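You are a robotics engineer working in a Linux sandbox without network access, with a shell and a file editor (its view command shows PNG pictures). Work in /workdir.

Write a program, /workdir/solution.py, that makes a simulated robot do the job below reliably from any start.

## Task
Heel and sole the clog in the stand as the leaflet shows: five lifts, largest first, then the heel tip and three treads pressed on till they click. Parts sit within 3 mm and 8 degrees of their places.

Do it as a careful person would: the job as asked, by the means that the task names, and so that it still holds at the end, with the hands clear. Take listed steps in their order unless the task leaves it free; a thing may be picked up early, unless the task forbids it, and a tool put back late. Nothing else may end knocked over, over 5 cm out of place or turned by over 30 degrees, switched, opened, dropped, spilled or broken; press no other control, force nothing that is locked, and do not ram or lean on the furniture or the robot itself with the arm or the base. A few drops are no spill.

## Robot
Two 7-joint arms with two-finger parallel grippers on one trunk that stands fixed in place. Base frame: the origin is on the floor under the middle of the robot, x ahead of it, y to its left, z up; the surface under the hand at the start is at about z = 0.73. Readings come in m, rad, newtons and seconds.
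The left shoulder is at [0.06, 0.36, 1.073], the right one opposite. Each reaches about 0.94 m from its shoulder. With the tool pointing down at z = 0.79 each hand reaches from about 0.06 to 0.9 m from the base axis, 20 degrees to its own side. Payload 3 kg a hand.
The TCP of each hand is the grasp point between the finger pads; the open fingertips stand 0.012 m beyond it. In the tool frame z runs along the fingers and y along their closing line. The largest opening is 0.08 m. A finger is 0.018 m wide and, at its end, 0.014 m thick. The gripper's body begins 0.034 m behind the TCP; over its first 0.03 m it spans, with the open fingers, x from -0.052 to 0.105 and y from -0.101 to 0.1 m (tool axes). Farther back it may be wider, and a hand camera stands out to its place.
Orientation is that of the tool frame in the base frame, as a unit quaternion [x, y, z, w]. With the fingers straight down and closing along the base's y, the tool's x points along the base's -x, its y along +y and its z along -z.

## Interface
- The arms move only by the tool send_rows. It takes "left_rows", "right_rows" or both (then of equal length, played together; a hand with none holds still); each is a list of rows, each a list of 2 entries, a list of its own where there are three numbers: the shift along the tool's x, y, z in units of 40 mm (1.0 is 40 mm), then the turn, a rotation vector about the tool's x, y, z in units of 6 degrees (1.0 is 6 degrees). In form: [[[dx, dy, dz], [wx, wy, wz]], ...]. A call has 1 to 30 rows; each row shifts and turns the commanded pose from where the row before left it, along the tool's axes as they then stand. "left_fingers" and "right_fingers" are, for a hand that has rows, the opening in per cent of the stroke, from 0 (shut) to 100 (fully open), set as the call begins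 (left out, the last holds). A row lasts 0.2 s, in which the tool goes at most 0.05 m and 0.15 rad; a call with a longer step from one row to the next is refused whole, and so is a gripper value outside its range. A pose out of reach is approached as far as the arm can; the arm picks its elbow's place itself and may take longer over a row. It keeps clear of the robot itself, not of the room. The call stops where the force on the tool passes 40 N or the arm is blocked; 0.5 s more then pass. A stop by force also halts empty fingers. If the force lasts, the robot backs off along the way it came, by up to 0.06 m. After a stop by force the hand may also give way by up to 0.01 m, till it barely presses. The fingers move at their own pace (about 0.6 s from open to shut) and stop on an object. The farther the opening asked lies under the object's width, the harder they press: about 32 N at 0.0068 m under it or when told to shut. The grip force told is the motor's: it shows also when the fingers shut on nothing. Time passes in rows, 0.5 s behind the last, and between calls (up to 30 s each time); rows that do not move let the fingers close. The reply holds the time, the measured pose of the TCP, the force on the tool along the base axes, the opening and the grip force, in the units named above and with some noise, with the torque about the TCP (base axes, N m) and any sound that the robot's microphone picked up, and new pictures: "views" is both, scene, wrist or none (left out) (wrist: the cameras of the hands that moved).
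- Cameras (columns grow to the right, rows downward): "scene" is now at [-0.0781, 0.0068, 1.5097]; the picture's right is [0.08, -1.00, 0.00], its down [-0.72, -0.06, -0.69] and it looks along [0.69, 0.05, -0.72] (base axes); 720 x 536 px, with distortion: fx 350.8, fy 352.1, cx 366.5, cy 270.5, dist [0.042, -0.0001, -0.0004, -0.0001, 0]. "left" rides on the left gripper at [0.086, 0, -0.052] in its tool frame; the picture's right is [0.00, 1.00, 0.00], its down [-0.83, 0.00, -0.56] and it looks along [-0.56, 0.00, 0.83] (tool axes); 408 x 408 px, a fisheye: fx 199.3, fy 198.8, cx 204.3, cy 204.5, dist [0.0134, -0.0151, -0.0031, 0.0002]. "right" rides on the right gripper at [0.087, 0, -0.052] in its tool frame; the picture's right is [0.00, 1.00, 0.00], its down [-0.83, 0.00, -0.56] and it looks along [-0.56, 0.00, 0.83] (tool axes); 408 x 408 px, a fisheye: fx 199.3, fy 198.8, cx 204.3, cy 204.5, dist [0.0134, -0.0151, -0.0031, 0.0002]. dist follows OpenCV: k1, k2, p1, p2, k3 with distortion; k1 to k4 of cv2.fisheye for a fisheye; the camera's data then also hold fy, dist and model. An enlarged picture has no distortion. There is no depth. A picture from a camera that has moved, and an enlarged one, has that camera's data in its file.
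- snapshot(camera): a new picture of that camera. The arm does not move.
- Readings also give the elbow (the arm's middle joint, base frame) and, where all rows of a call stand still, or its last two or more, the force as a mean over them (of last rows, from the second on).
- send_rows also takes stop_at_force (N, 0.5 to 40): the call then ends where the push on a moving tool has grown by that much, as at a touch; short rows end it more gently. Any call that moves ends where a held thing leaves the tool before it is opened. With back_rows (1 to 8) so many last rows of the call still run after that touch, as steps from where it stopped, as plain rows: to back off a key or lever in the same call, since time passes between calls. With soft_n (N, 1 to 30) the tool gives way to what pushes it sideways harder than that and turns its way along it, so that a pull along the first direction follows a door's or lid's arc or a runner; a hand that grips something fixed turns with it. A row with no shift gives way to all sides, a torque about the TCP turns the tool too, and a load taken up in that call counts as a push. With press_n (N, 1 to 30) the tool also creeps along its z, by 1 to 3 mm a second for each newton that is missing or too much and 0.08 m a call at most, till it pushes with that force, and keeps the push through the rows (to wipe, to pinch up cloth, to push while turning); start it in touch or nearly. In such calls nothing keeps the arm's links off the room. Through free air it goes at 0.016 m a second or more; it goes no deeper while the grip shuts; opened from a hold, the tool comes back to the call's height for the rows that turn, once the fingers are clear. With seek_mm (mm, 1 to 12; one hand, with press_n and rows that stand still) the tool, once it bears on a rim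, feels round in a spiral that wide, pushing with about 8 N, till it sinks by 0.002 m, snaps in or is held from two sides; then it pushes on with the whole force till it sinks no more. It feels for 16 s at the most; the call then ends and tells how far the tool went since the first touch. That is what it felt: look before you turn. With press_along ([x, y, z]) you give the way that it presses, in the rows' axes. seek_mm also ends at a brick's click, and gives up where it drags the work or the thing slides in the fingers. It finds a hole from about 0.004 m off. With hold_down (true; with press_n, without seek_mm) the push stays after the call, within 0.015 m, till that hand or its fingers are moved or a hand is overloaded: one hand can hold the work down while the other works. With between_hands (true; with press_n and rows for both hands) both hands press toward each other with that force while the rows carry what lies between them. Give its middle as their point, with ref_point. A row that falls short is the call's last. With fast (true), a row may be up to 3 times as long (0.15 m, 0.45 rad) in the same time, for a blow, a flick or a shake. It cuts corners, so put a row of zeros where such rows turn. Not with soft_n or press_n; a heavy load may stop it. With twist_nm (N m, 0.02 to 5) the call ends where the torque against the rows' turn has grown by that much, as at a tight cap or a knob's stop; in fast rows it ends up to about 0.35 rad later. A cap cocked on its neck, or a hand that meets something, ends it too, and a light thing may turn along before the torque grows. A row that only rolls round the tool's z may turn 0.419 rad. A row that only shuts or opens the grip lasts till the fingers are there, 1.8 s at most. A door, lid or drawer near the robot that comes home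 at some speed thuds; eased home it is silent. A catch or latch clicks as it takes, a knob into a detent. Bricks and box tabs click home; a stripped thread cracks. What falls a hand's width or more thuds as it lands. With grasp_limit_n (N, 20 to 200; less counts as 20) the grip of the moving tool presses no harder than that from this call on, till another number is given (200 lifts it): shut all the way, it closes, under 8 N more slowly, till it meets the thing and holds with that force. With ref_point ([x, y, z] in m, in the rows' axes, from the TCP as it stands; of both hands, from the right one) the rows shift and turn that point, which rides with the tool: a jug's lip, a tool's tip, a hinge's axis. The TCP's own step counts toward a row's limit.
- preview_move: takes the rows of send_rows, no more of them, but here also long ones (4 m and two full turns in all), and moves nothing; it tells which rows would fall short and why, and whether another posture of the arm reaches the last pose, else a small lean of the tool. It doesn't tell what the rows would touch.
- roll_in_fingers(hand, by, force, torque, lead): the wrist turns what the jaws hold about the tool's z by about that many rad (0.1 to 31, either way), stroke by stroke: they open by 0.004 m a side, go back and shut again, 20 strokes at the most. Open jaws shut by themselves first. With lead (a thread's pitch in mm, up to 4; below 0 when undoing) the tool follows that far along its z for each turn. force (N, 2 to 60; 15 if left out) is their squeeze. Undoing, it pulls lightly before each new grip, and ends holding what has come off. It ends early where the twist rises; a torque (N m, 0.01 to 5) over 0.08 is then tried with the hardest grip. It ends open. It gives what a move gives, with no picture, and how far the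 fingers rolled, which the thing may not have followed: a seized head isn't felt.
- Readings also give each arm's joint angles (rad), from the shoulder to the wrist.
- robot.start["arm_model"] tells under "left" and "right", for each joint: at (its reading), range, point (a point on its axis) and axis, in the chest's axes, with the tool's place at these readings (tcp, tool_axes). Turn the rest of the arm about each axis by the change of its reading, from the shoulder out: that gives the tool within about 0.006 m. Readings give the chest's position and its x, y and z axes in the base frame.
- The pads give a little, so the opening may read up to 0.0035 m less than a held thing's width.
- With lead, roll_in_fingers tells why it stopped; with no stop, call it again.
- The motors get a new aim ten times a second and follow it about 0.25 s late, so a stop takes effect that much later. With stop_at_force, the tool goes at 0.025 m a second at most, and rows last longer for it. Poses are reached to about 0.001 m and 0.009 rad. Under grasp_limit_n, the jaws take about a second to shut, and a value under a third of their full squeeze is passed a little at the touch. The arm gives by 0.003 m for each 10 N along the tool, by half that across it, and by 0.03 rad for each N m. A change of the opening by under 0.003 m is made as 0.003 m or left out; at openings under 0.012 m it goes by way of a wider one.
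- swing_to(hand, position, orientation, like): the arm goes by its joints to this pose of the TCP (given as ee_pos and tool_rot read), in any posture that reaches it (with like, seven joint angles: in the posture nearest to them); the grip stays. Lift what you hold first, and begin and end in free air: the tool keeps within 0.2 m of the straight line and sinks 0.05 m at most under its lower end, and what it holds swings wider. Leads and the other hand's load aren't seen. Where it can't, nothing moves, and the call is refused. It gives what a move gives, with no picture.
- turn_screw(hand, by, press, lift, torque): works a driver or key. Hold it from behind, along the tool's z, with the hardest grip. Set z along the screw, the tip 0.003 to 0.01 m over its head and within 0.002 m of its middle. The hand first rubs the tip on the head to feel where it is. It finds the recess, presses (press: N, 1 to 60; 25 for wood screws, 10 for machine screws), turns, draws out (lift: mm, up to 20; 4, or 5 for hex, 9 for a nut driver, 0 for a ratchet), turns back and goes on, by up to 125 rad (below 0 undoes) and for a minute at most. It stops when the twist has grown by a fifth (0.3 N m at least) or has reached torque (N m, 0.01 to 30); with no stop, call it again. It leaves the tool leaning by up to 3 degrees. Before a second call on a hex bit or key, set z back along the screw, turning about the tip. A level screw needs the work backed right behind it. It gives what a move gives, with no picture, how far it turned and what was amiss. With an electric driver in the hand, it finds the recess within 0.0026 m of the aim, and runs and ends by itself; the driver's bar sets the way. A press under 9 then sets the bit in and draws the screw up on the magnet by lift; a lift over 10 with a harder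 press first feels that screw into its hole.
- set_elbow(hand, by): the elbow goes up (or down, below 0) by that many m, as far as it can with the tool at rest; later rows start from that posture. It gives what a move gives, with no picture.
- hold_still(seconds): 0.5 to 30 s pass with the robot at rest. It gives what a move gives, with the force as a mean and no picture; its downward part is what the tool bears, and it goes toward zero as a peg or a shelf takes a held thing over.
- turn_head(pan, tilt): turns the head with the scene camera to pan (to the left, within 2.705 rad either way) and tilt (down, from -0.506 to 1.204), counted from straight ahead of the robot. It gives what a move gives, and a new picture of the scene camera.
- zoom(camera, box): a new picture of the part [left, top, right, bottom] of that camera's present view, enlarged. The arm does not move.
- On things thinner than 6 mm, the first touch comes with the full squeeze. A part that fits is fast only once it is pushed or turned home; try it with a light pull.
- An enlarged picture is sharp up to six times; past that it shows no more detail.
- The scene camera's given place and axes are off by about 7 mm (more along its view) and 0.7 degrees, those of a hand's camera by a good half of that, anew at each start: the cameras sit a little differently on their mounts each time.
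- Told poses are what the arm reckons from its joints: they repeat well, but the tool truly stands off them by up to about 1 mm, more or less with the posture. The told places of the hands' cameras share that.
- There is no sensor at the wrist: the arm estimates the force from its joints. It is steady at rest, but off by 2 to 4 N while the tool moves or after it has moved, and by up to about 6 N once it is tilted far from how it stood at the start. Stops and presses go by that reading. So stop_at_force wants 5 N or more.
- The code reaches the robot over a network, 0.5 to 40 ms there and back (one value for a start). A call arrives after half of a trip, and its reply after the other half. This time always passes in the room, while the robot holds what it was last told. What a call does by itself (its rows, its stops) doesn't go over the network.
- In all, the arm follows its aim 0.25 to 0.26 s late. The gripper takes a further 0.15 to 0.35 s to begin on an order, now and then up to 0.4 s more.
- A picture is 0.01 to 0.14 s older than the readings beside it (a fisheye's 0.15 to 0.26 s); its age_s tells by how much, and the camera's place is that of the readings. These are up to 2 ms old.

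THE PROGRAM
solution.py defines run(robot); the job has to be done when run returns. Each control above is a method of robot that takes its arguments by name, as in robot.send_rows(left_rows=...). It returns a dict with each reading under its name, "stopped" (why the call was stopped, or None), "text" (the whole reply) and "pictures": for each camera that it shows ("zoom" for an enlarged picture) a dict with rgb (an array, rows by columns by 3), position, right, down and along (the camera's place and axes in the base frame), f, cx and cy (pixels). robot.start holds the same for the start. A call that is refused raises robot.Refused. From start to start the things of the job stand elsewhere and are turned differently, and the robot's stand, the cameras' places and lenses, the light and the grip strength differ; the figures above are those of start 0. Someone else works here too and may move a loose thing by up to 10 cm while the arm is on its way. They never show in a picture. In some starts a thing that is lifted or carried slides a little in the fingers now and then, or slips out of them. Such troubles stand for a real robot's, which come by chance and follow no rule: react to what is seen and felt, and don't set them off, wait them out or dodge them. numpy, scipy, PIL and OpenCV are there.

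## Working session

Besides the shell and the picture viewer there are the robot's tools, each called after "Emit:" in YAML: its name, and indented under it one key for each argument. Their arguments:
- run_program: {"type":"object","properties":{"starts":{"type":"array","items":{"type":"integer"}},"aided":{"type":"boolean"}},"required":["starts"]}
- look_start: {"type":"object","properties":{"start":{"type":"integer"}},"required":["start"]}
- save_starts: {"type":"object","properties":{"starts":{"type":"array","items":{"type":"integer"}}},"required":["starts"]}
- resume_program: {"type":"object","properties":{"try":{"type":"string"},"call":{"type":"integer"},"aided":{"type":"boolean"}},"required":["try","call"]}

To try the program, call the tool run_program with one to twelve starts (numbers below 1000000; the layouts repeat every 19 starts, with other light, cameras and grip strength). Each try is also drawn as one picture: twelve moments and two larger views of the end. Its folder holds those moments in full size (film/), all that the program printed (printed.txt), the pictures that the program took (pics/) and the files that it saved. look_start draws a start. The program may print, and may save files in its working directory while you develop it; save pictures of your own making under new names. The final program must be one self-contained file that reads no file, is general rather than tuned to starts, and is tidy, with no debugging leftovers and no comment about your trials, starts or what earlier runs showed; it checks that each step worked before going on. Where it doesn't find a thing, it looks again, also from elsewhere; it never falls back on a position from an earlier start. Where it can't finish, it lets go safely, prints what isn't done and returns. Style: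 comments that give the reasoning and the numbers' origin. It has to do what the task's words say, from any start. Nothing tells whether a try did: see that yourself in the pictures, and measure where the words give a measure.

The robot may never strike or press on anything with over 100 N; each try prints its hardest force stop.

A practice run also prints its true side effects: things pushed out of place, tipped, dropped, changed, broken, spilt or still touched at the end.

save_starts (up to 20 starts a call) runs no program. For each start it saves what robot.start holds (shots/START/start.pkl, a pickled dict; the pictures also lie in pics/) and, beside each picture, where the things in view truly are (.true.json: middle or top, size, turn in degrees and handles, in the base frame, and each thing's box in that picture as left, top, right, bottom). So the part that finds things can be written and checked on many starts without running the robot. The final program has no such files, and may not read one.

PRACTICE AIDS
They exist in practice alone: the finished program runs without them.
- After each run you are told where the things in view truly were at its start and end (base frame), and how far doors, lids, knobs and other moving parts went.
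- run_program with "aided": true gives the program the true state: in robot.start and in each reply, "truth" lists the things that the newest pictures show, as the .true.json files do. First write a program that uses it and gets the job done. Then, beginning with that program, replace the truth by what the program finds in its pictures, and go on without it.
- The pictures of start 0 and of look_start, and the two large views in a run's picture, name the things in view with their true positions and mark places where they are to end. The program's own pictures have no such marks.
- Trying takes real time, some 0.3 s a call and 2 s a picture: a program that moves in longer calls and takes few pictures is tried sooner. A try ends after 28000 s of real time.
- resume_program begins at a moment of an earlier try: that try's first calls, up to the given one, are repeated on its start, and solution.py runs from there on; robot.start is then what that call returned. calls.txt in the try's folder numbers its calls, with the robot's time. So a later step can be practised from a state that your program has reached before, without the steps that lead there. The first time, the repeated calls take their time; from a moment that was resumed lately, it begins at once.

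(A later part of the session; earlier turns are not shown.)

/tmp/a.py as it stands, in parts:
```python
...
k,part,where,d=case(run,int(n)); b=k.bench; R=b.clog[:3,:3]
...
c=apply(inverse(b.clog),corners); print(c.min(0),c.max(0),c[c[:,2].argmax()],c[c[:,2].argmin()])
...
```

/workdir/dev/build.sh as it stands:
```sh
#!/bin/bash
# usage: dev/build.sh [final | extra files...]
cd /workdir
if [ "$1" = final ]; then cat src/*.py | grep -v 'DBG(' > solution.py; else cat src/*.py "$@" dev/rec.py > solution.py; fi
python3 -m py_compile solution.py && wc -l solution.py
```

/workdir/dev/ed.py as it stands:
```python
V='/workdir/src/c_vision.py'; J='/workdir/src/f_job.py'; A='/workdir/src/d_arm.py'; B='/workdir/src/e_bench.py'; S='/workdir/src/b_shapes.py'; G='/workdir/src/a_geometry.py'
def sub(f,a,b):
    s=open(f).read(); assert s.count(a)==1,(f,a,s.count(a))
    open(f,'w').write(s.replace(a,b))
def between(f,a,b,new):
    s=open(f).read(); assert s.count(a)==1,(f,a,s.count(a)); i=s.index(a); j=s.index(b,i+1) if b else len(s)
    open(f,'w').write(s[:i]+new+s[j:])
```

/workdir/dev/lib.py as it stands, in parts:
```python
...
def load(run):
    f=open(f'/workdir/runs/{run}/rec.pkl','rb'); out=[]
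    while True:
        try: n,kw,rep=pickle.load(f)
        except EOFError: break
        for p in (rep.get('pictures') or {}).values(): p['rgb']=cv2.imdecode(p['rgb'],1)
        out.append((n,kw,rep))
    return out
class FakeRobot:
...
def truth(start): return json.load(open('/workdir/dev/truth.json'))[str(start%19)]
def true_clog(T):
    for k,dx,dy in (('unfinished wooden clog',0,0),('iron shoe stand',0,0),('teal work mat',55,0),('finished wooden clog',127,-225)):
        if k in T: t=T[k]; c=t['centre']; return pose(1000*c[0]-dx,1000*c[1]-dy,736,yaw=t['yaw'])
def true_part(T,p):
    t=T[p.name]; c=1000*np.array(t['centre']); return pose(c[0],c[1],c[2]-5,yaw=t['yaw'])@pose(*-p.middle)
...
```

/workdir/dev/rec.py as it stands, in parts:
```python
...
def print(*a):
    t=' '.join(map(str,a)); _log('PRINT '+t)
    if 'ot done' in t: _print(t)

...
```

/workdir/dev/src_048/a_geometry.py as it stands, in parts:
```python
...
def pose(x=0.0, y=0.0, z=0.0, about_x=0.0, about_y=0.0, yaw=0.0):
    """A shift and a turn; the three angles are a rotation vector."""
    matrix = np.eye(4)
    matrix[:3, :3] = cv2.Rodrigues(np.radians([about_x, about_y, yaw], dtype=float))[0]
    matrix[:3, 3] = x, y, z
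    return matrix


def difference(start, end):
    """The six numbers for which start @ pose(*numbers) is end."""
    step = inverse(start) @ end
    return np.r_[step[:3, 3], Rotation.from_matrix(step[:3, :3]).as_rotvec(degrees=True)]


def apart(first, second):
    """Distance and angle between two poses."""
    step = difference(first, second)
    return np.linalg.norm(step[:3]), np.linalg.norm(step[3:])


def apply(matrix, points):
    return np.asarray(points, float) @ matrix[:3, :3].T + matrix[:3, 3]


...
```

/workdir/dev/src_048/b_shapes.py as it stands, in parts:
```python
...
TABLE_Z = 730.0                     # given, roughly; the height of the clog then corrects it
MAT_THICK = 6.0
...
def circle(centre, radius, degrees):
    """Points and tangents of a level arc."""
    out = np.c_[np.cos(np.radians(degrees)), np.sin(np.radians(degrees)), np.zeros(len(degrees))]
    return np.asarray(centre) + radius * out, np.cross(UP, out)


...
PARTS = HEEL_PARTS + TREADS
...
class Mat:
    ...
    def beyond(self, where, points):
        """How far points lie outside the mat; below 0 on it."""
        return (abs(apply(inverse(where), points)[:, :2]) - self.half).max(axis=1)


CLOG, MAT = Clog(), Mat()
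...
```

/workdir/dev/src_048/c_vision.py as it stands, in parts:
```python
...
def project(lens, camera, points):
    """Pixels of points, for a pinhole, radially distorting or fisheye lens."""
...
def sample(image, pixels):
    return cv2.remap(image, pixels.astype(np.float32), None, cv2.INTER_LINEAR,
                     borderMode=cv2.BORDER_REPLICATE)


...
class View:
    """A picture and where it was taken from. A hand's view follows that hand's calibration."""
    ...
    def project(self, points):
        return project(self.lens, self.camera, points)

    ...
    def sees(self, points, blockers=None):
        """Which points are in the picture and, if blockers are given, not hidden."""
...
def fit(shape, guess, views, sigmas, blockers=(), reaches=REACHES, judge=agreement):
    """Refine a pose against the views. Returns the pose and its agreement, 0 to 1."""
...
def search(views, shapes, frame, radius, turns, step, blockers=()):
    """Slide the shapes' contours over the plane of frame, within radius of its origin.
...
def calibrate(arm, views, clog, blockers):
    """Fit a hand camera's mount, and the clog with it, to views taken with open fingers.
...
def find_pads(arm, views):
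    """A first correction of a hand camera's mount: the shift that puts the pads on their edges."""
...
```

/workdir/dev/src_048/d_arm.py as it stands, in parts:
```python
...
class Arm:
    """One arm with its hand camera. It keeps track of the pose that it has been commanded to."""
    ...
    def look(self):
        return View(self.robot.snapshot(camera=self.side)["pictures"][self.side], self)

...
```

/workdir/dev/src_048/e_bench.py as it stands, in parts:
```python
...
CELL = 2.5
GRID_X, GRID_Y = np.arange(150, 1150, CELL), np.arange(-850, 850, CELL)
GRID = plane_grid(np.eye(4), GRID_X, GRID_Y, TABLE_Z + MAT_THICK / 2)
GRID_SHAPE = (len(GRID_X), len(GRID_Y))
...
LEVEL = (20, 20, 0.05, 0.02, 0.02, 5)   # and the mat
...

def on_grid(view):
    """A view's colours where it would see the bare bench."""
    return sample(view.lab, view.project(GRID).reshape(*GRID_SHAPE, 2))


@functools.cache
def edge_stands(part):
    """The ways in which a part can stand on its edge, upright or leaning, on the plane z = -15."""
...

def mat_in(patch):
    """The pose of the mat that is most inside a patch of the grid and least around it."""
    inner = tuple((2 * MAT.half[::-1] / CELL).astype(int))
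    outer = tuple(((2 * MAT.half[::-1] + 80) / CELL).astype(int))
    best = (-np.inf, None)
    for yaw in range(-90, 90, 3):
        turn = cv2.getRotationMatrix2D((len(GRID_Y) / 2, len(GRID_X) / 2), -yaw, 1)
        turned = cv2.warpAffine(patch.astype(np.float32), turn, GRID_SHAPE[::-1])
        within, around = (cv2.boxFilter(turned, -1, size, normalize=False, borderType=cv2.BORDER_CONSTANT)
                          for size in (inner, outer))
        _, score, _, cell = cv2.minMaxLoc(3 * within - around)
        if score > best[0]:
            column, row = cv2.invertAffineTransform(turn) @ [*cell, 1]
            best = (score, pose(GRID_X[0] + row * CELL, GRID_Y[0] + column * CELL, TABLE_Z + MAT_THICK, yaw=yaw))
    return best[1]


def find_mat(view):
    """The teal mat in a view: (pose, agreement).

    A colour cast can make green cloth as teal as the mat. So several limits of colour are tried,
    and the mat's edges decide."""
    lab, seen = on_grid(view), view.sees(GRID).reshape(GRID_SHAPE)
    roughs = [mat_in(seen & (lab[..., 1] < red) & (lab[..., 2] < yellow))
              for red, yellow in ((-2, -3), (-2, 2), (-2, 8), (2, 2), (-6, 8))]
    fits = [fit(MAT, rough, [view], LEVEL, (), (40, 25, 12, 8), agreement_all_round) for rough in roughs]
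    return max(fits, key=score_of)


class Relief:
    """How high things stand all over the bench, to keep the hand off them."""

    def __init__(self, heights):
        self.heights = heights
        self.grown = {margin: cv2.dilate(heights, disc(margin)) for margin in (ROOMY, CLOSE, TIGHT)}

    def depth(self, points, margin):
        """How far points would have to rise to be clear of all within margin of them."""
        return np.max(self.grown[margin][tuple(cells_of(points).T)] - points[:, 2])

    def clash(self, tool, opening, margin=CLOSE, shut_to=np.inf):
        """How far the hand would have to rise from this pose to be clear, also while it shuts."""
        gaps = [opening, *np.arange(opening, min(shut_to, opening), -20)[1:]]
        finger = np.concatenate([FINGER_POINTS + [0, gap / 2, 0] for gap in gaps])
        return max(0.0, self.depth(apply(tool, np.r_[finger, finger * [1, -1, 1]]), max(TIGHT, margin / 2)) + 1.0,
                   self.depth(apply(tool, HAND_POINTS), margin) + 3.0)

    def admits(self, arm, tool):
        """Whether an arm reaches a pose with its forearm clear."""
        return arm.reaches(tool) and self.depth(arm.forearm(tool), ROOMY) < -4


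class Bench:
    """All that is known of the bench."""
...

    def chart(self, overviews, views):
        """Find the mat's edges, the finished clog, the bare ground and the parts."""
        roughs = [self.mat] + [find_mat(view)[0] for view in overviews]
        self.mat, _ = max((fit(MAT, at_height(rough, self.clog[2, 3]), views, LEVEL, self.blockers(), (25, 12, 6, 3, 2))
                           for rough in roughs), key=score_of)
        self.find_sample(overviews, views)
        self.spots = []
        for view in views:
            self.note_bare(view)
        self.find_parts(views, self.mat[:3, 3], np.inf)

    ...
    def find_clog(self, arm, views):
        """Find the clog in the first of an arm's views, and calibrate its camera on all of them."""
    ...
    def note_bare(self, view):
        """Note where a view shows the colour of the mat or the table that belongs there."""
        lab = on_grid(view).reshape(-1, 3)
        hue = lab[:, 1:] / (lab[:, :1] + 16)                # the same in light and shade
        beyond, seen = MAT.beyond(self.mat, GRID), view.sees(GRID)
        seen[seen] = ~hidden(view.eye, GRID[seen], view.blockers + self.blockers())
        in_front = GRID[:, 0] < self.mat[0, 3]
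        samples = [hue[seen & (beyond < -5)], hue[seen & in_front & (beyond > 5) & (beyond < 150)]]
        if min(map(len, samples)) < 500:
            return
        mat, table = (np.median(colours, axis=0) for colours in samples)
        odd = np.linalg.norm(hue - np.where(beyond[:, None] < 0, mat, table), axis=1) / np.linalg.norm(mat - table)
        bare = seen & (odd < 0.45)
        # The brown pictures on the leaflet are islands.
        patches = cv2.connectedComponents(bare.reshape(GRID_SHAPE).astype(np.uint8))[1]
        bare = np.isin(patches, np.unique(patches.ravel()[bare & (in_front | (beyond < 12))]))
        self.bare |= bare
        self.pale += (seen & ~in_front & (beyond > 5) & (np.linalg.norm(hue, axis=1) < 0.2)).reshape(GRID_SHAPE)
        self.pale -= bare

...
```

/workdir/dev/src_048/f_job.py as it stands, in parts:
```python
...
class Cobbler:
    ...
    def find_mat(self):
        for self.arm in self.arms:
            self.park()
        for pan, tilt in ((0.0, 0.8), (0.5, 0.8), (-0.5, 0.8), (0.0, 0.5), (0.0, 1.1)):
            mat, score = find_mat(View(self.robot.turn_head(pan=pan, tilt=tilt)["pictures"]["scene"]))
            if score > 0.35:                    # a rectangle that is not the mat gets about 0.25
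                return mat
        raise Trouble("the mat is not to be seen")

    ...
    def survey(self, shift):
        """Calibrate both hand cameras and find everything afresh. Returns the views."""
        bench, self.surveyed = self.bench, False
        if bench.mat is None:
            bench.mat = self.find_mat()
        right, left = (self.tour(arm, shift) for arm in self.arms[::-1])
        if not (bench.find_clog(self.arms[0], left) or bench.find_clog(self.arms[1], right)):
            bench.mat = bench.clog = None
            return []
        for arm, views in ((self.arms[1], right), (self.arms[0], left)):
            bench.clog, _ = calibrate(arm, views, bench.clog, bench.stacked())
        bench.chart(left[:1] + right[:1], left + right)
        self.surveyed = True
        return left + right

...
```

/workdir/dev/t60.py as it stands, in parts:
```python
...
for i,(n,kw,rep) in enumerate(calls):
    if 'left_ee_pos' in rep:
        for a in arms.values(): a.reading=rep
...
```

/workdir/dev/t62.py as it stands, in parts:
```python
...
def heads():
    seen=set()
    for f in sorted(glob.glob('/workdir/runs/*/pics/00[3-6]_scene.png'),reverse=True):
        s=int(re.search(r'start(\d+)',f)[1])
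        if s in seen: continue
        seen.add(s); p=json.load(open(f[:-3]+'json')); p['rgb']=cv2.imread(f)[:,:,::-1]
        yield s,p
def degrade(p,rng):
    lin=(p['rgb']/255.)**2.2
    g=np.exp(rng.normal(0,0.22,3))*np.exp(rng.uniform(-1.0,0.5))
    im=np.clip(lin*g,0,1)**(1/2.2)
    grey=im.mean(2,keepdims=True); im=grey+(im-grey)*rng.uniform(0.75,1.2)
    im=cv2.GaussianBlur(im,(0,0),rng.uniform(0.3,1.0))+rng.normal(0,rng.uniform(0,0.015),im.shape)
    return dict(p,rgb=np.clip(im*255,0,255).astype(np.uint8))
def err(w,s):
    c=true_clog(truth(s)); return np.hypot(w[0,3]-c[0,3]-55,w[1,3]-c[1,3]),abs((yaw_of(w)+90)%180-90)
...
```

```bash
cd /workdir; export OMP_NUM_THREADS=1; cat > dev/t63.py <<'EOF'
import sys; sys.path.insert(0,'/workdir/dev')
__name__='x'
exec(open('/workdir/dev/t62.py').read())
def find_mat2(view, detail=False):
    red, green, blue = np.moveaxis(np.log(sample(cv2.GaussianBlur(view.rgb,(0,0),0.8), view.project(GRID).reshape(*GRID_SHAPE, 2)) + 0.03), 2, 0)
    teal = np.where(view.sees(GRID).reshape(GRID_SHAPE), (green + blue) / 2 - red, np.nan)
    teal = np.nan_to_num(teal - np.nanmedian(teal))
    inner, outer = (tuple(((2 * MAT.half[::-1] + rim) / CELL).astype(int)) for rim in (0, 80))
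    best = (None, -np.inf); allb=[]
    for yaw in range(-90, 90, 3):
        turn = cv2.getRotationMatrix2D((len(GRID_Y) / 2, len(GRID_X) / 2), -yaw, 1)
        turned = cv2.warpAffine(teal, turn, GRID_SHAPE[::-1])
        within, around = (cv2.boxFilter(turned, -1, size, borderType=cv2.BORDER_CONSTANT) for size in (inner, outer))
        m=(within - around)/(1-np.prod(inner)/np.prod(outer))
        _, score, _, cell = cv2.minMaxLoc(m)
        column, row = cv2.invertAffineTransform(turn) @ [*cell, 1]
        w=pose(GRID_X[0] + row * CELL, GRID_Y[0] + column * CELL, TABLE_Z + MAT_THICK, yaw=yaw)
        if score > best[1]: best = (w, score)
        allb.append((w,score))
        if yaw==0:
            cv2.circle(m,cell,60,-1,-1); r=cv2.minMaxLoc(m)[1]; z=r
    rival=max([s for w,s in allb if apart(w,best[0])[0]>150 or 25<apart(w,best[0])[1]<155]+[z])
    return best+(rival,)
out=[]; rng=np.random.default_rng(0)
for s,p in heads():
    for k in (0,1):
        v=View(degrade(p,rng) if k else p); w,sc,rival=find_mat2(v); w2,a=fit(MAT,w,[v],LEVEL,(),(25,12,8),agreement_all_round)
        out.append((s,k,*err(w,s),sc,rival,*err(w2,s),a))
out=np.array(out)
for k in (0,1):
    o=out[out[:,1]==k]; bad=(o[:,2]>40)|(o[:,3]>6)
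    print(k,len(o),'bad',bad.sum(),'good score pct',np.percentile(o[~bad,4],[0,2,10,50,100]),'rival',np.percentile(o[:,5],[50,90,100]),'ratio',np.percentile(o[:,5]/o[:,4],[50,100]),'err pct',np.percentile(o[~bad,2],[50,90,100]),o[:,3].max(),'refined',np.percentile(o[~bad,6],[50,90,100]),o[:,7].max()); print(o[bad])
EOF
time python3 dev/t63.py
```

```text
0 129 bad 0 good score pct [0.41 0.44 0.46 0.51 0.57] rival [0.33 0.35 0.39] ratio [0.63 0.74] err pct [11.48 19.65 32.6 ] 3.0 refined [10.3  19.86 31.11] 1.6783003127362832
[]
1 129 bad 0 good score pct [0.33 0.34 0.38 0.49 0.66] rival [0.31 0.38 0.43] ratio [0.64 0.75] err pct [11.48 20.33 32.6 ] 3.0 refined [10.32 20.32 31.93] 1.595829206347446
[]
real	0m42.300s
user	0m47.744s
sys	0m3.695s
```

```bash
cd /workdir; export OMP_NUM_THREADS=1; python3 - <<'EOF'
import sys; sys.path.insert(0,'dev')
from ed import *
between(B,'def on_grid(view):','@functools.cache\ndef edge_stands','''def hues_on_grid(view):
    """A view's colours where it would see the bare bench, the same in light and shade."""
    lab = sample(view.lab, view.project(GRID).reshape(*GRID_SHAPE, 2))
    return lab[..., 1:] / (lab[..., :1] + 16)


''')
between(B,'def mat_in(patch):','class Relief:','''def find_mat(view):
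    """The rectangle of the mat's size that is most teal against its surroundings: (pose, by how much).

    A colour cast shifts all hues alike, so it drops out of this difference."""
    teal = np.where(view.sees(GRID).reshape(GRID_SHAPE), -hues_on_grid(view).sum(axis=2), np.nan)
    teal = np.nan_to_num(teal - np.nanmedian(teal))         # what is not in view counts as table
    inner, outer = (tuple(((2 * MAT.half[::-1] + rim) / CELL).astype(int)) for rim in (0, 80))
    found = []
    for yaw in range(-90, 90, 3):
        turn = cv2.getRotationMatrix2D((len(GRID_Y) / 2, len(GRID_X) / 2), -yaw, 1)
        turned = cv2.warpAffine(teal, turn, GRID_SHAPE[::-1])
        within, around = (cv2.boxFilter(turned, -1, size, borderType=cv2.BORDER_CONSTANT) for size in (inner, outer))
        _, score, _, cell = cv2.minMaxLoc((within - around) / (1 - np.prod(inner) / np.prod(outer)))
        column, row = cv2.invertAffineTransform(turn) @ [*cell, 1]
        found.append((pose(GRID_X[0] + row * CELL, GRID_Y[0] + column * CELL, TABLE_Z + MAT_THICK, yaw=yaw), score))
    return max(found, key=score_of)


''')
sub(B,'''        lab = on_grid(view).reshape(-1, 3)
        hue = lab[:, 1:] / (lab[:, :1] + 16)                # the same in light and shade
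''','''        hue = hues_on_grid(view).reshape(-1, 2)
''')
EOF
cat > dev/t64.py <<'EOF'
import sys; sys.path.insert(0,'/workdir/dev')
__name__='x'
exec(open('/workdir/dev/t62.py').read())
out=[]; rng=np.random.default_rng(0)
def erase(p,s):
    # paint the mat over with the table's colour: what a picture without the mat would score
    v=View(p); c=true_clog(truth(s)); q=v.project(apply(pose(c[0,3]+55,c[1,3],736),np.array([(160,390,0),(160,-390,0),(-150,-390,0),(-150,390,0)])))
    im=p['rgb'].copy(); u=v.project(np.array([[c[0,3]-150,c[1,3],730]]))[0].astype(int); col=np.median(im[u[1]-4:u[1]+4,u[0]-40:u[0]+40].reshape(-1,3),0)
    cv2.fillPoly(im,[q.astype(np.int32)],col.tolist()); return dict(p,rgb=im)
for s,p in heads():
    for k in (0,1,1,2):
        v=View([p,degrade(p,rng),erase(p,s)][k]); w,sc=find_mat(v)
        out.append((s,k,*err(w,s),sc))
out=np.array(out)
for k in (0,1,2):
    o=out[out[:,1]==k]; bad=(o[:,2]>40)|(o[:,3]>6)
    print(k,len(o),'bad',bad.sum(),'score pct',np.percentile(o[:,4],[0,2,10,50,90,100]),'err pct',np.percentile(o[:,2],[50,90,100]),o[:,3].max()); 
    if k<2: print(o[bad])
EOF
time python3 dev/t64.py
```

```text
0 129 bad 0 score pct [0.42 0.45 0.47 0.53 0.58 0.62] err pct [11.5  20.78 32.6 ] 3.0
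[]
1 258 bad 0 score pct [0.28 0.3  0.37 0.49 0.64 0.75] err pct [11.6  21.36 32.6 ] 3.0
[]
2 129 bad 129 score pct [0.29 0.31 0.34 0.38 0.43 0.49] err pct [670.7  726.03 781.89] 57.00000000000001
real	1m32.355s
user	1m45.177s
sys	0m5.759s
```

```bash
cd /workdir; export OMP_NUM_THREADS=1; cat > dev/t65.py <<'EOF'
import sys; sys.path.insert(0,'/workdir/dev')
__name__='x'
exec(open('/workdir/dev/t62.py').read())
def fm(view,mode):
    h=hues_on_grid(view); wa=2 if 'a' in mode else 1
    teal = np.where(view.sees(GRID).reshape(GRID_SHAPE), -(wa*h[...,0]+h[...,1]), np.nan)
    teal = np.nan_to_num(teal - np.nanmedian(teal))
    if 'q' in mode: teal=np.maximum(teal,0)**2
    inner = tuple((2 * MAT.half[::-1] / CELL).astype(int)); found=[]
    for yaw in range(-90, 90, 6):
        turn = cv2.getRotationMatrix2D((len(GRID_Y) / 2, len(GRID_X) / 2), -yaw, 1)
        turned = cv2.warpAffine(teal, turn, GRID_SHAPE[::-1])
        bx=lambda size: cv2.boxFilter(turned, -1, tuple(size), borderType=cv2.BORDER_CONSTANT)
        within=bx(inner)
        if 'm' in mode:
            m=np.min([(within-bx(o))/(1-np.prod(inner)/np.prod(o)) for o in (np.add(inner,(32,0)),np.add(inner,(0,32)))],axis=0)
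        else:
            o=np.add(inner,32); m=(within-bx(o))/(1-np.prod(inner)/np.prod(o))
        for _ in range(2):
            _, score, _, cell = cv2.minMaxLoc(m); cv2.circle(m,cell,70,-1,-1)
            column, row = cv2.invertAffineTransform(turn) @ [*cell, 1]
            found.append((pose(GRID_X[0] + row * CELL, GRID_Y[0] + column * CELL, TABLE_Z + MAT_THICK, yaw=yaw), score))
    return found
rng=np.random.default_rng(0); modes=['','a','q','aq','m','mq','amq']; out={m:[] for m in modes}
for s,p in list(heads())[::2]:
    for k in (0,1):
        v=View([p,degrade(p,rng)][k])
        for m in modes:
            f=fm(v,m); w,sc=max(f,key=score_of); rv=max((x for x in f if err(x[0],s)[0]>300),key=score_of)
            out[m].append((*err(w,s),sc,rv[1],rv[1]/sc,*rv[0][:2,3]))
for m in modes:
    o=np.array(out[m]); print(repr(m),'err',o[:,:2].max(0),'score',np.percentile(o[:,2],[0,50,100]),'rival',np.percentile(o[:,3],[50,100]),'ratio',np.percentile(o[:,4],[50,100]),np.median(o[:,5:],0))
EOF
time python3 dev/t65.py
```

```text
'' err [39.75  6.  ] score [0.31 0.51 0.76] rival [0.31 0.48] ratio [0.61 0.77] [717.37 461.87]
'a' err [39.75  6.  ] score [0.44 0.76 1.07] rival [0.52 0.74] ratio [0.68 0.85] [718.94 446.11]
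'q' err [30.21  0.  ] score [0.06 0.27 0.84] rival [0.13 0.46] ratio [0.48 0.63] [703.93 285.37]
'aq' err [30.21  0.  ] score [0.16 0.63 1.65] rival [0.39 1.08] ratio [0.64 0.79] [716.39 367.34]
'm' err [40.31  6.  ] score [0.24 0.48 0.66] rival [0.28 0.45] ratio [0.65 0.91] [715.43 575.18]
'mq' err [30.21  0.  ] score [0.06 0.27 0.8 ] rival [0.12 0.44] ratio [0.45 0.62] [703.13 343.01]
'amq' err [30.21  0.  ] score [0.16 0.62 1.56] rival [0.35 1.04] ratio [0.57 0.8 ] [716.79 382.44]
real	2m0.868s
user	2m10.652s
sys	0m7.200s
```

```bash
cd /workdir; export OMP_NUM_THREADS=1; python3 - <<'EOF'
import sys; sys.path.insert(0,'dev')
from ed import *
sub(B,'''    A colour cast shifts all hues alike, so it drops out of this difference."""
    teal = np.where(view.sees(GRID).reshape(GRID_SHAPE), -hues_on_grid(view).sum(axis=2), np.nan)
    teal = np.nan_to_num(teal - np.nanmedian(teal))         # what is not in view counts as table
''','''    Hues are counted from the commonest one, the table's, so that a colour cast drops out. They are
    squared, so that grey things and green cloth, which are half as teal, count for little."""
    teal = np.where(view.sees(GRID).reshape(GRID_SHAPE), -hues_on_grid(view).sum(axis=2), np.nan)
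    teal = np.fmax(teal - np.nanmedian(teal), 0) ** 2
''')
sub(J,'''            mat, score = find_mat(View(self.robot.turn_head(pan=pan, tilt=tilt)["pictures"]["scene"]))
            if score > 0.35:                    # a rectangle that is not the mat gets about 0.25
                return mat
''','''            view = View(self.robot.turn_head(pan=pan, tilt=tilt)["pictures"]["scene"])
            mat, score = find_mat(view)
            # Teal on wood gets about 0.3, and a fifth of that in dull light.
            if score > 0.03 and view.sees(apply(mat, MAT.rim)).all():
                return mat
''')
sub(J,'''        if bench.mat is None:
            bench.mat = self.find_mat()
''','''        if bench.clog is None:                  # only the clog on it proves that it is the mat
            bench.mat = self.find_mat()
''')
sub(J,'''            bench.mat = bench.clog = None
''','''            bench.clog = None
''')
EOF
cat > dev/t66.py <<'EOF'
import sys; sys.path.insert(0,'/workdir/dev')
__name__='x'
exec(open('/workdir/dev/t62.py').read())
# the whole survey, on recorded pictures as they are and degraded
def survey(run,seed=None):
    f=open(f'/workdir/runs/{run}/rec.pkl','rb'); calls=[]
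    while sum(n=='snapshot' for n,_,_ in calls)<10:
        n,kw,rep=pickle.load(f)
        for k,p in list((rep.get('pictures') or {}).items()):
            p['rgb']=cv2.imdecode(p['rgb'],1)
            if seed is not None: rep['pictures'][k]=degrade(p,np.random.default_rng(seed*3+['scene','left','right'].index(k)))
        calls.append((n,kw,rep))
    r=FakeRobot(calls[0][2]); arms={s:Arm(r,s) for s in('left','right')}; wide={'left':[],'right':[]}; b=Bench()
    for n,kw,rep in calls:
        if 'left_ee_pos' in rep:
            for a in arms.values(): a.reading=rep
        if n=='turn_head': b.mat=find_mat(View(rep['pictures']['scene']))[0]
        if n=='snapshot': wide[kw['camera']].append(View(rep['pictures'][kw['camera']],arms[kw['camera']]))
    s=int(run.split('start')[1]); T=truth(s); e0=err(b.mat,s)
    for k,a in arms.items(): find_pads(a,wide[k])
    ok=b.find_clog(arms['left'],wide['left']); ok2=ok or b.find_clog(arms['right'],wide['right'])
    if not ok2: print(run,seed,'NO CLOG'); return
    sc=[]
    for k in('right','left'): b.clog,x=calibrate(arms[k],wide[k],b.clog,()); sc.append(x)
    ov=wide['left'][:1]+wide['right'][:1]
    eo=[err(find_mat(v)[0],s)[0] for v in ov]
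    b.chart(ov,wide['left']+wide['right'])
    L=b.loose; miss=[p.name for p in PARTS if p.name in T and (p not in L or np.linalg.norm((L[p]-true_part(T,p))[:2,3])>10)]
    print(run,seed,ok,np.round(sc,2),'head',np.round(e0),'overviews',np.round(eo),'mat',np.round(err(b.mat,s),1),'sample',b.sample is not None,'missed',miss,flush=True)
for run in sys.argv[2:]: survey(run,None if sys.argv[1]=='n' else int(run.split('start')[1])+int(sys.argv[1]))
EOF
R="050_start400 050_start401 050_start402 050_start404 050_start405 050_start406 050_start407 050_start408 050_start409 050_start410 050_start411 027_start57"
(python3 dev/t66.py n $R > /tmp/a.txt 2>&1 &  python3 dev/t66.py 0 $R > /tmp/b.txt 2>&1; wait); cat /tmp/a.txt /tmp/b.txt
```

```text
Still running in the background as job /tmp/bash_jobs.1000/e980185de52b (pid 14108).
```

```bash
cat /tmp/bash_jobs.1000/e980185de52b/stdout /tmp/bash_jobs.1000/e980185de52b/stderr
```

```text
050_start400 None True [0.73 0.84] head [15.  0.] overviews [0. 2.] mat [1.3 0.1] sample True missed []
050_start401 None True [0.76 0.81] head [6. 0.] overviews [2. 2.] mat [0.5 0. ] sample True missed []
050_start402 None True [0.8  0.81] head [11.  0.] overviews [2. 0.] mat [0.3 0. ] sample True missed []
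050_start404 None True [0.79 0.79] head [5. 0.] overviews [2. 4.] mat [0.9 0.1] sample True missed []
050_start405 None True [0.78 0.81] head [11.  0.] overviews [4. 0.] mat [0.3 0. ] sample True missed []
050_start406 None True [0.77 0.81] head [10.  0.] overviews [2. 4.] mat [0.3 0. ] sample True missed []
050_start407 None True [0.77 0.8 ] head [9. 0.] overviews [2. 2.] mat [0.7 0.1] sample True missed []
050_start408 None True [0.82 0.8 ] head [18.  0.] overviews [4. 2.] mat [0.5 0. ] sample True missed []
050_start409 None True [0.81 0.81] head [30.  0.] overviews [2. 4.] mat [0.2 0. ] sample True missed []
050_start410 None True [0.79 0.81] head [18.  0.] overviews [2. 0.] mat [0.6 0. ] sample True missed []
050_start411 None True [0.79 0.79] head [19.  0.] overviews [0. 0.] mat [1.5 0. ] sample True missed []
027_start57 None False [0.79 0.7 ] head [9. 0.] overviews [2. 4.] mat [1.  0.1] sample True missed []
050_start400 400 True [0.72 0.81] head [15.  0.] overviews [0. 2.] mat [1.4 0.1] sample True missed []
050_start401 401 True [0.75 0.81] head [6. 0.] overviews [2. 2.] mat [0.5 0. ] sample True missed []
050_start402 402 True [0.79 0.76] head [11.  0.] overviews [2. 2.] mat [0.3 0. ] sample True missed []
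050_start404 404 True [0.75 0.78] head [5. 0.] overviews [2. 4.] mat [0.8 0.1] sample True missed []
050_start405 405 True [0.72 0.78] head [11.  0.] overviews [4. 0.] mat [0.3 0. ] sample True missed []
050_start406 406 True [0.61 0.8 ] head [10.  0.] overviews [2. 2.] mat [0.3 0. ] sample True missed ['front tread']
050_start407 407 True [0.75 0.79] head [9. 0.] overviews [2. 2.] mat [0.8 0.1] sample True missed []
050_start408 408 True [0.79 0.75] head [18.  0.] overviews [4. 2.] mat [0.5 0. ] sample True missed ['front tread']
050_start409 409 True [0.77 0.78] head [30.  0.] overviews [4. 2.] mat [0.1 0. ] sample True missed []
050_start410 410 True [0.78 0.76] head [18.  0.] overviews [2. 0.] mat [0.7 0. ] sample True missed []
050_start411 411 True [0.78 0.77] head [19.  0.] overviews [0. 0.] mat [1.5 0. ] sample True missed []
027_start57 57 False [0.69 0.67] head [9. 0.] overviews [8. 4.] mat [0.9 0.1] sample True missed ['toe plate', 'front tread']
```

Emit:
save_starts:
  starts: [500,501,502,503,504,505,506,507,508,509,510,511,512,513,514,515,516,517,518,519]

```text
shots/500: start.pkl, pics/000_scene.true.json, pics/000_right.true.json, pics/000_left.true.json
shots/501: start.pkl, pics/000_scene.true.json, pics/000_right.true.json, pics/000_left.true.json
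shots/502: start.pkl, pics/000_scene.true.json, pics/000_right.true.json, pics/000_left.true.json
shots/503: start.pkl, pics/000_scene.true.json, pics/000_right.true.json, pics/000_left.true.json
shots/504: start.pkl, pics/000_scene.true.json, pics/000_right.true.json, pics/000_left.true.json
shots/505: start.pkl, pics/000_scene.true.json, pics/000_right.true.json, pics/000_left.true.json
shots/506: start.pkl, pics/000_scene.true.json, pics/000_right.true.json, pics/000_left.true.json
shots/507: start.pkl, pics/000_scene.true.json, pics/000_right.true.json, pics/000_left.true.json
shots/508: start.pkl, pics/000_scene.true.json, pics/000_right.true.json, pics/000_left.true.json
shots/509: start.pkl, pics/000_scene.true.json, pics/000_right.true.json, pics/000_left.true.json
shots/510: start.pkl, pics/000_scene.true.json, pics/000_right.true.json, pics/000_left.true.json
shots/511: start.pkl, pics/000_scene.true.json, pics/000_right.true.json, pics/000_left.true.json
shots/512: start.pkl, pics/000_scene.true.json, pics/000_right.true.json, pics/000_left.true.json
shots/513: start.pkl, pics/000_scene.true.json, pics/000_right.true.json, pics/000_left.true.json
shots/514: start.pkl, pics/000_scene.true.json, pics/000_right.true.json, pics/000_left.true.json
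shots/515: start.pkl, pics/000_scene.true.json, pics/000_right.true.json, pics/000_left.true.json
shots/516: start.pkl, pics/000_scene.true.json, pics/000_right.true.json, pics/000_left.true.json
shots/517: start.pkl, pics/000_scene.true.json, pics/000_right.true.json, pics/000_left.true.json
shots/518: start.pkl, pics/000_scene.true.json, pics/000_right.true.json, pics/000_left.true.json
shots/519: start.pkl, pics/000_scene.true.json, pics/000_right.true.json, pics/000_left.true.json
```

```bash
cd /workdir; ls shots | sort -n | tr '\n' ' '; ls shots/500 shots/500/pics; ls runs | sed 's/.*start//' | sort -n | uniq | tr '\n' ' '
```

```text
0 1 2 3 4 5 6 7 8 9 10 11 12 13 14 15 16 17 18 19 20 21 22 23 24 25 26 27 28 29 30 31 32 33 34 35 36 37 38 200 201 202 203 204 205 206 207 208 209 210 211 212 213 214 215 216 217 218 219 220 221 222 223 224 225 226 227 228 229 230 231 232 233 234 235 236 237 238 239 240 241 242 243 244 245 246 247 248 249 250 251 252 253 254 255 256 257 258 259 500 501 502 503 504 505 506 507 508 509 510 511 512 513 514 515 516 517 518 519 shots/500:
pics
start.pkl

shots/500/pics:
000_left.json
000_left.png
000_left.true.json
000_right.json
000_right.png
000_right.true.json
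000_scene.json
000_scene.png
000_scene.true.json
0 1 2 3 4 5 6 7 8 9 10 11 12 13 14 15 16 17 18 20 22 26 29 31 32 39 40 41 42 43 44 46 47 48 53 57 59 61 64 65 66 67 68 69 70 71 72 73 74 75 87 88 89 90 91 92 93 94 95 96 97 98 99 100 300 301 302 303 400 401 402 403 404 405 406 407 408 409 410 411 1000 1001 1002 1003 1004 1005 1006 1007 1008 1009 1010 1011 1012 1013 1014 1015 1016 1017 1018 1033 1052 1071 2000 2003 2006 2009 2012 3009 3010 3011 3012 3013 3014 3015 3016 3017 3018 4000 4001 4002 4003 4004 4005 4006 4007 4008 4009 4010 4011 
```

Emit:
save_starts:
  starts: [520,521,522,523,524,525,526,527,528,529,530,531,532,533,534,535,536,537,538,539]

```text
shots/520: start.pkl, pics/000_scene.true.json, pics/000_right.true.json, pics/000_left.true.json
shots/521: start.pkl, pics/000_scene.true.json, pics/000_right.true.json, pics/000_left.true.json
shots/522: start.pkl, pics/000_scene.true.json, pics/000_right.true.json, pics/000_left.true.json
shots/523: start.pkl, pics/000_scene.true.json, pics/000_right.true.json, pics/000_left.true.json
shots/524: start.pkl, pics/000_scene.true.json, pics/000_right.true.json, pics/000_left.true.json
shots/525: start.pkl, pics/000_scene.true.json, pics/000_right.true.json, pics/000_left.true.json
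shots/526: start.pkl, pics/000_scene.true.json, pics/000_right.true.json, pics/000_left.true.json
shots/527: start.pkl, pics/000_scene.true.json, pics/000_right.true.json, pics/000_left.true.json
shots/528: start.pkl, pics/000_scene.true.json, pics/000_right.true.json, pics/000_left.true.json
shots/529: start.pkl, pics/000_scene.true.json, pics/000_right.true.json, pics/000_left.true.json
shots/530: start.pkl, pics/000_scene.true.json, pics/000_right.true.json, pics/000_left.true.json
shots/531: start.pkl, pics/000_scene.true.json, pics/000_right.true.json, pics/000_left.true.json
shots/532: start.pkl, pics/000_scene.true.json, pics/000_right.true.json, pics/000_left.true.json
shots/533: start.pkl, pics/000_scene.true.json, pics/000_right.true.json, pics/000_left.true.json
shots/534: start.pkl, pics/000_scene.true.json, pics/000_right.true.json, pics/000_left.true.json
shots/535: start.pkl, pics/000_scene.true.json, pics/000_right.true.json, pics/000_left.true.json
shots/536: start.pkl, pics/000_scene.true.json, pics/000_right.true.json, pics/000_left.true.json
shots/537: start.pkl, pics/000_scene.true.json, pics/000_right.true.json, pics/000_left.true.json
shots/538: start.pkl, pics/000_scene.true.json, pics/000_right.true.json, pics/000_left.true.json
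shots/539: start.pkl, pics/000_scene.true.json, pics/000_right.true.json, pics/000_left.true.json
```

Emit:
save_starts:
  starts: [540,541,542,543,544,545,546,547,548,549,550,551,552,553,554,555,556,557,558,559]

```text
shots/540: start.pkl, pics/000_scene.true.json, pics/000_right.true.json, pics/000_left.true.json
shots/541: start.pkl, pics/000_scene.true.json, pics/000_right.true.json, pics/000_left.true.json
shots/542: start.pkl, pics/000_scene.true.json, pics/000_right.true.json, pics/000_left.true.json
shots/543: start.pkl, pics/000_scene.true.json, pics/000_right.true.json, pics/000_left.true.json
shots/544: start.pkl, pics/000_scene.true.json, pics/000_right.true.json, pics/000_left.true.json
shots/545: start.pkl, pics/000_scene.true.json, pics/000_right.true.json, pics/000_left.true.json
shots/546: start.pkl, pics/000_scene.true.json, pics/000_right.true.json, pics/000_left.true.json
shots/547: start.pkl, pics/000_scene.true.json, pics/000_right.true.json, pics/000_left.true.json
shots/548: start.pkl, pics/000_scene.true.json, pics/000_right.true.json, pics/000_left.true.json
shots/549: start.pkl, pics/000_scene.true.json, pics/000_right.true.json, pics/000_left.true.json
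shots/550: start.pkl, pics/000_scene.true.json, pics/000_right.true.json, pics/000_left.true.json
shots/551: start.pkl, pics/000_scene.true.json, pics/000_right.true.json, pics/000_left.true.json
shots/552: start.pkl, pics/000_scene.true.json, pics/000_right.true.json, pics/000_left.true.json
shots/553: start.pkl, pics/000_scene.true.json, pics/000_right.true.json, pics/000_left.true.json
shots/554: start.pkl, pics/000_scene.true.json, pics/000_right.true.json, pics/000_left.true.json
shots/555: start.pkl, pics/000_scene.true.json, pics/000_right.true.json, pics/000_left.true.json
shots/556: start.pkl, pics/000_scene.true.json, pics/000_right.true.json, pics/000_left.true.json
shots/557: start.pkl, pics/000_scene.true.json, pics/000_right.true.json, pics/000_left.true.json
shots/558: start.pkl, pics/000_scene.true.json, pics/000_right.true.json, pics/000_left.true.json
shots/559: start.pkl, pics/000_scene.true.json, pics/000_right.true.json, pics/000_left.true.json
```

Emit:
save_starts:
  starts: [560,561,562,563,564,565,566,567,568,569,570,571,572,573,574,575,576,577,578,579]

```text
shots/560: start.pkl, pics/000_scene.true.json, pics/000_right.true.json, pics/000_left.true.json
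shots/561: start.pkl, pics/000_scene.true.json, pics/000_right.true.json, pics/000_left.true.json
shots/562: start.pkl, pics/000_scene.true.json, pics/000_right.true.json, pics/000_left.true.json
shots/563: start.pkl, pics/000_scene.true.json, pics/000_right.true.json, pics/000_left.true.json
shots/564: start.pkl, pics/000_scene.true.json, pics/000_right.true.json, pics/000_left.true.json
shots/565: start.pkl, pics/000_scene.true.json, pics/000_right.true.json, pics/000_left.true.json
shots/566: start.pkl, pics/000_scene.true.json, pics/000_right.true.json, pics/000_left.true.json
shots/567: start.pkl, pics/000_scene.true.json, pics/000_right.true.json, pics/000_left.true.json
shots/568: start.pkl, pics/000_scene.true.json, pics/000_right.true.json, pics/000_left.true.json
shots/569: start.pkl, pics/000_scene.true.json, pics/000_right.true.json, pics/000_left.true.json
shots/570: start.pkl, pics/000_scene.true.json, pics/000_right.true.json, pics/000_left.true.json
shots/571: start.pkl, pics/000_scene.true.json, pics/000_right.true.json, pics/000_left.true.json
shots/572: start.pkl, pics/000_scene.true.json, pics/000_right.true.json, pics/000_left.true.json
shots/573: start.pkl, pics/000_scene.true.json, pics/000_right.true.json, pics/000_left.true.json
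shots/574: start.pkl, pics/000_scene.true.json, pics/000_right.true.json, pics/000_left.true.json
shots/575: start.pkl, pics/000_scene.true.json, pics/000_right.true.json, pics/000_left.true.json
shots/576: start.pkl, pics/000_scene.true.json, pics/000_right.true.json, pics/000_left.true.json
shots/577: start.pkl, pics/000_scene.true.json, pics/000_right.true.json, pics/000_left.true.json
shots/578: start.pkl, pics/000_scene.true.json, pics/000_right.true.json, pics/000_left.true.json
shots/579: start.pkl, pics/000_scene.true.json, pics/000_right.true.json, pics/000_left.true.json
```

Emit:
save_starts:
  starts: [580,581,582,583,584,585,586,587,588,589,590,591,592,593,594,595,596,597,598,599]

```text
shots/580: start.pkl, pics/000_scene.true.json, pics/000_right.true.json, pics/000_left.true.json
shots/581: start.pkl, pics/000_scene.true.json, pics/000_right.true.json, pics/000_left.true.json
shots/582: start.pkl, pics/000_scene.true.json, pics/000_right.true.json, pics/000_left.true.json
shots/583: start.pkl, pics/000_scene.true.json, pics/000_right.true.json, pics/000_left.true.json
shots/584: start.pkl, pics/000_scene.true.json, pics/000_right.true.json, pics/000_left.true.json
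shots/585: start.pkl, pics/000_scene.true.json, pics/000_right.true.json, pics/000_left.true.json
shots/586: start.pkl, pics/000_scene.true.json, pics/000_right.true.json, pics/000_left.true.json
shots/587: start.pkl, pics/000_scene.true.json, pics/000_right.true.json, pics/000_left.true.json
shots/588: start.pkl, pics/000_scene.true.json, pics/000_right.true.json, pics/000_left.true.json
shots/589: start.pkl, pics/000_scene.true.json, pics/000_right.true.json, pics/000_left.true.json
shots/590: start.pkl, pics/000_scene.true.json, pics/000_right.true.json, pics/000_left.true.json
shots/591: start.pkl, pics/000_scene.true.json, pics/000_right.true.json, pics/000_left.true.json
shots/592: start.pkl, pics/000_scene.true.json, pics/000_right.true.json, pics/000_left.true.json
shots/593: start.pkl, pics/000_scene.true.json, pics/000_right.true.json, pics/000_left.true.json
shots/594: start.pkl, pics/000_scene.true.json, pics/000_right.true.json, pics/000_left.true.json
shots/595: start.pkl, pics/000_scene.true.json, pics/000_right.true.json, pics/000_left.true.json
shots/596: start.pkl, pics/000_scene.true.json, pics/000_right.true.json, pics/000_left.true.json
shots/597: start.pkl, pics/000_scene.true.json, pics/000_right.true.json, pics/000_left.true.json
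shots/598: start.pkl, pics/000_scene.true.json, pics/000_right.true.json, pics/000_left.true.json
shots/599: start.pkl, pics/000_scene.true.json, pics/000_right.true.json, pics/000_left.true.json
```

```bash
cd /workdir; export OMP_NUM_THREADS=1; cat > dev/t67.py <<'EOF'
import sys; sys.path.insert(0,'/workdir/dev')
exec(open('/workdir/dev/lib.py').read())
import re,os
ran={int(re.search(r'start(\d+)',f)[1]) for f in glob.glob('/workdir/runs/*_start*')}
rows=[];S=[]
for d in glob.glob('/workdir/shots/*'):
    s=int(d.split('/')[-1]); st=pickle.load(open(d+'/start.pkl','rb')); c=true_clog(truth(s)); mat=pose(c[0,3]+55,c[1,3],736); r=[]
    for k in('left','right'):
        v=View(st['pictures'][k]); seen=v.sees(GRID); be=MAT.beyond(mat,GRID)
        lab=sample(v.lab,v.project(GRID).reshape(*GRID_SHAPE,2)).reshape(-1,3)
        t=np.median(lab[seen&(be>5)&(be<120)&(GRID[:,0]<mat[0,3])],0); m=np.median(lab[seen&(be<-5)],0)
        g=v.rgb.mean(2); hi=np.abs(g-cv2.GaussianBlur(g,(0,0),1.0)); lo=np.abs(cv2.GaussianBlur(g,(0,0),1.5)-cv2.GaussianBlur(g,(0,0),3))
        r+=[m[0],m[1]/(m[0]+16),m[2]/(m[0]+16),v.grain,np.percentile(hi,99)/np.percentile(lo,99),v.lens['f']]
    sv=View(st['pictures']['scene']); w,sc=find_mat(sv)
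    r+=[sc,np.hypot(*(w-mat)[:2,3])]
    rows.append(r);S.append(s)
R=np.array(rows);S=np.array(S); names=[f'{a}{b}' for a in 'LR' for b in('bright','a','b','grain','sharp','f')]+['matscore','materr']
old=np.array([s in ran for s in S])
for j,n in enumerate(names):
    o=np.argsort(R[:,j]); new=[i for i in o if not old[i]]
    print(n,np.percentile(R[:,j],[0,50,100]).round(2),'low',[(int(S[i]),round(float(R[i,j]),2)) for i in new[:3]],'high',[(int(S[i]),round(float(R[i,j]),2)) for i in new[-3:]])
Z=(R-np.median(R,0))/R.std(0); Z=Z[:,[0,1,2,3,4,6,7,8,9,10]]; e=(Z**2).sum(1)
print([int(S[i]) for i in np.argsort(-e) if not old[i]][:24])
EOF
python3 dev/t67.py
```

```text
Lbright [19.29 31.64 64.1 ] low [(563, 19.29), (554, 20.46), (553, 21.0)] high [(543, 56.09), (549, 56.24), (576, 58.49)]
La [-0.18 -0.11 -0.02] low [(547, -0.18), (244, -0.17), (23, -0.16)] high [(590, -0.05), (516, -0.03), (500, -0.02)]
Lb [-0.2  -0.04  0.06] low [(242, -0.2), (28, -0.18), (522, -0.15)] high [(515, 0.06), (542, 0.06), (531, 0.06)]
Lgrain [0.39 0.53 0.76] low [(553, 0.39), (35, 0.41), (513, 0.42)] high [(570, 0.74), (544, 0.75), (576, 0.76)]
Lsharp [0.46 0.79 1.27] low [(255, 0.46), (217, 0.47), (527, 0.49)] high [(205, 1.22), (224, 1.24), (515, 1.27)]
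Lf [199.3 199.3 199.3] low [(219, 199.3), (549, 199.3), (555, 199.3)] high [(247, 199.3), (241, 199.3), (34, 199.3)]
Rbright [16.32 29.25 52.76] low [(585, 16.32), (551, 17.51), (533, 17.96)] high [(521, 44.88), (581, 45.76), (549, 48.39)]
Ra [-0.2  -0.13  0.01] low [(521, -0.2), (532, -0.2), (244, -0.19)] high [(209, -0.05), (539, -0.04), (596, -0.02)]
Rb [-0.15 -0.04  0.13] low [(242, -0.15), (208, -0.15), (500, -0.15)] high [(542, 0.08), (244, 0.08), (565, 0.13)]
Rgrain [0.4  0.55 0.75] low [(528, 0.4), (585, 0.4), (19, 0.41)] high [(596, 0.73), (516, 0.73), (581, 0.75)]
Rsharp [0.43 0.73 1.26] low [(535, 0.43), (33, 0.44), (259, 0.45)] high [(222, 1.19), (581, 1.26), (593, 1.26)]
Rf [199.3 199.3 199.3] low [(219, 199.3), (549, 199.3), (555, 199.3)] high [(247, 199.3), (241, 199.3), (34, 199.3)]
matscore [0.05 0.27 0.5 ] low [(591, 0.05), (523, 0.09), (242, 0.09)] high [(216, 0.46), (248, 0.49), (511, 0.5)]
materr [ 0.  12.5 42.5] low [(213, 0.0), (231, 0.0), (577, 0.0)] high [(595, 34.82), (19, 34.82), (215, 42.5)]
[581, 521, 596, 576, 549, 500, 542, 242, 544, 244, 551, 28, 565, 595, 516, 522, 209, 547, 23, 256, 19, 515, 593, 537]
```

```bash
cd /workdir; python3 - <<'EOF'
import sys; sys.path.insert(0,'dev')
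from ed import *
sub(J,'''            # Teal on wood gets about 0.3, and a fifth of that in dull light.
            if score > 0.03 and''','''            # Teal on wood gets about 0.3, and a fifth of that in dull light; bare wood gets nothing.
            if score > 0.01 and''')
EOF
dev/build.sh
```

```text
2105 solution.py
```

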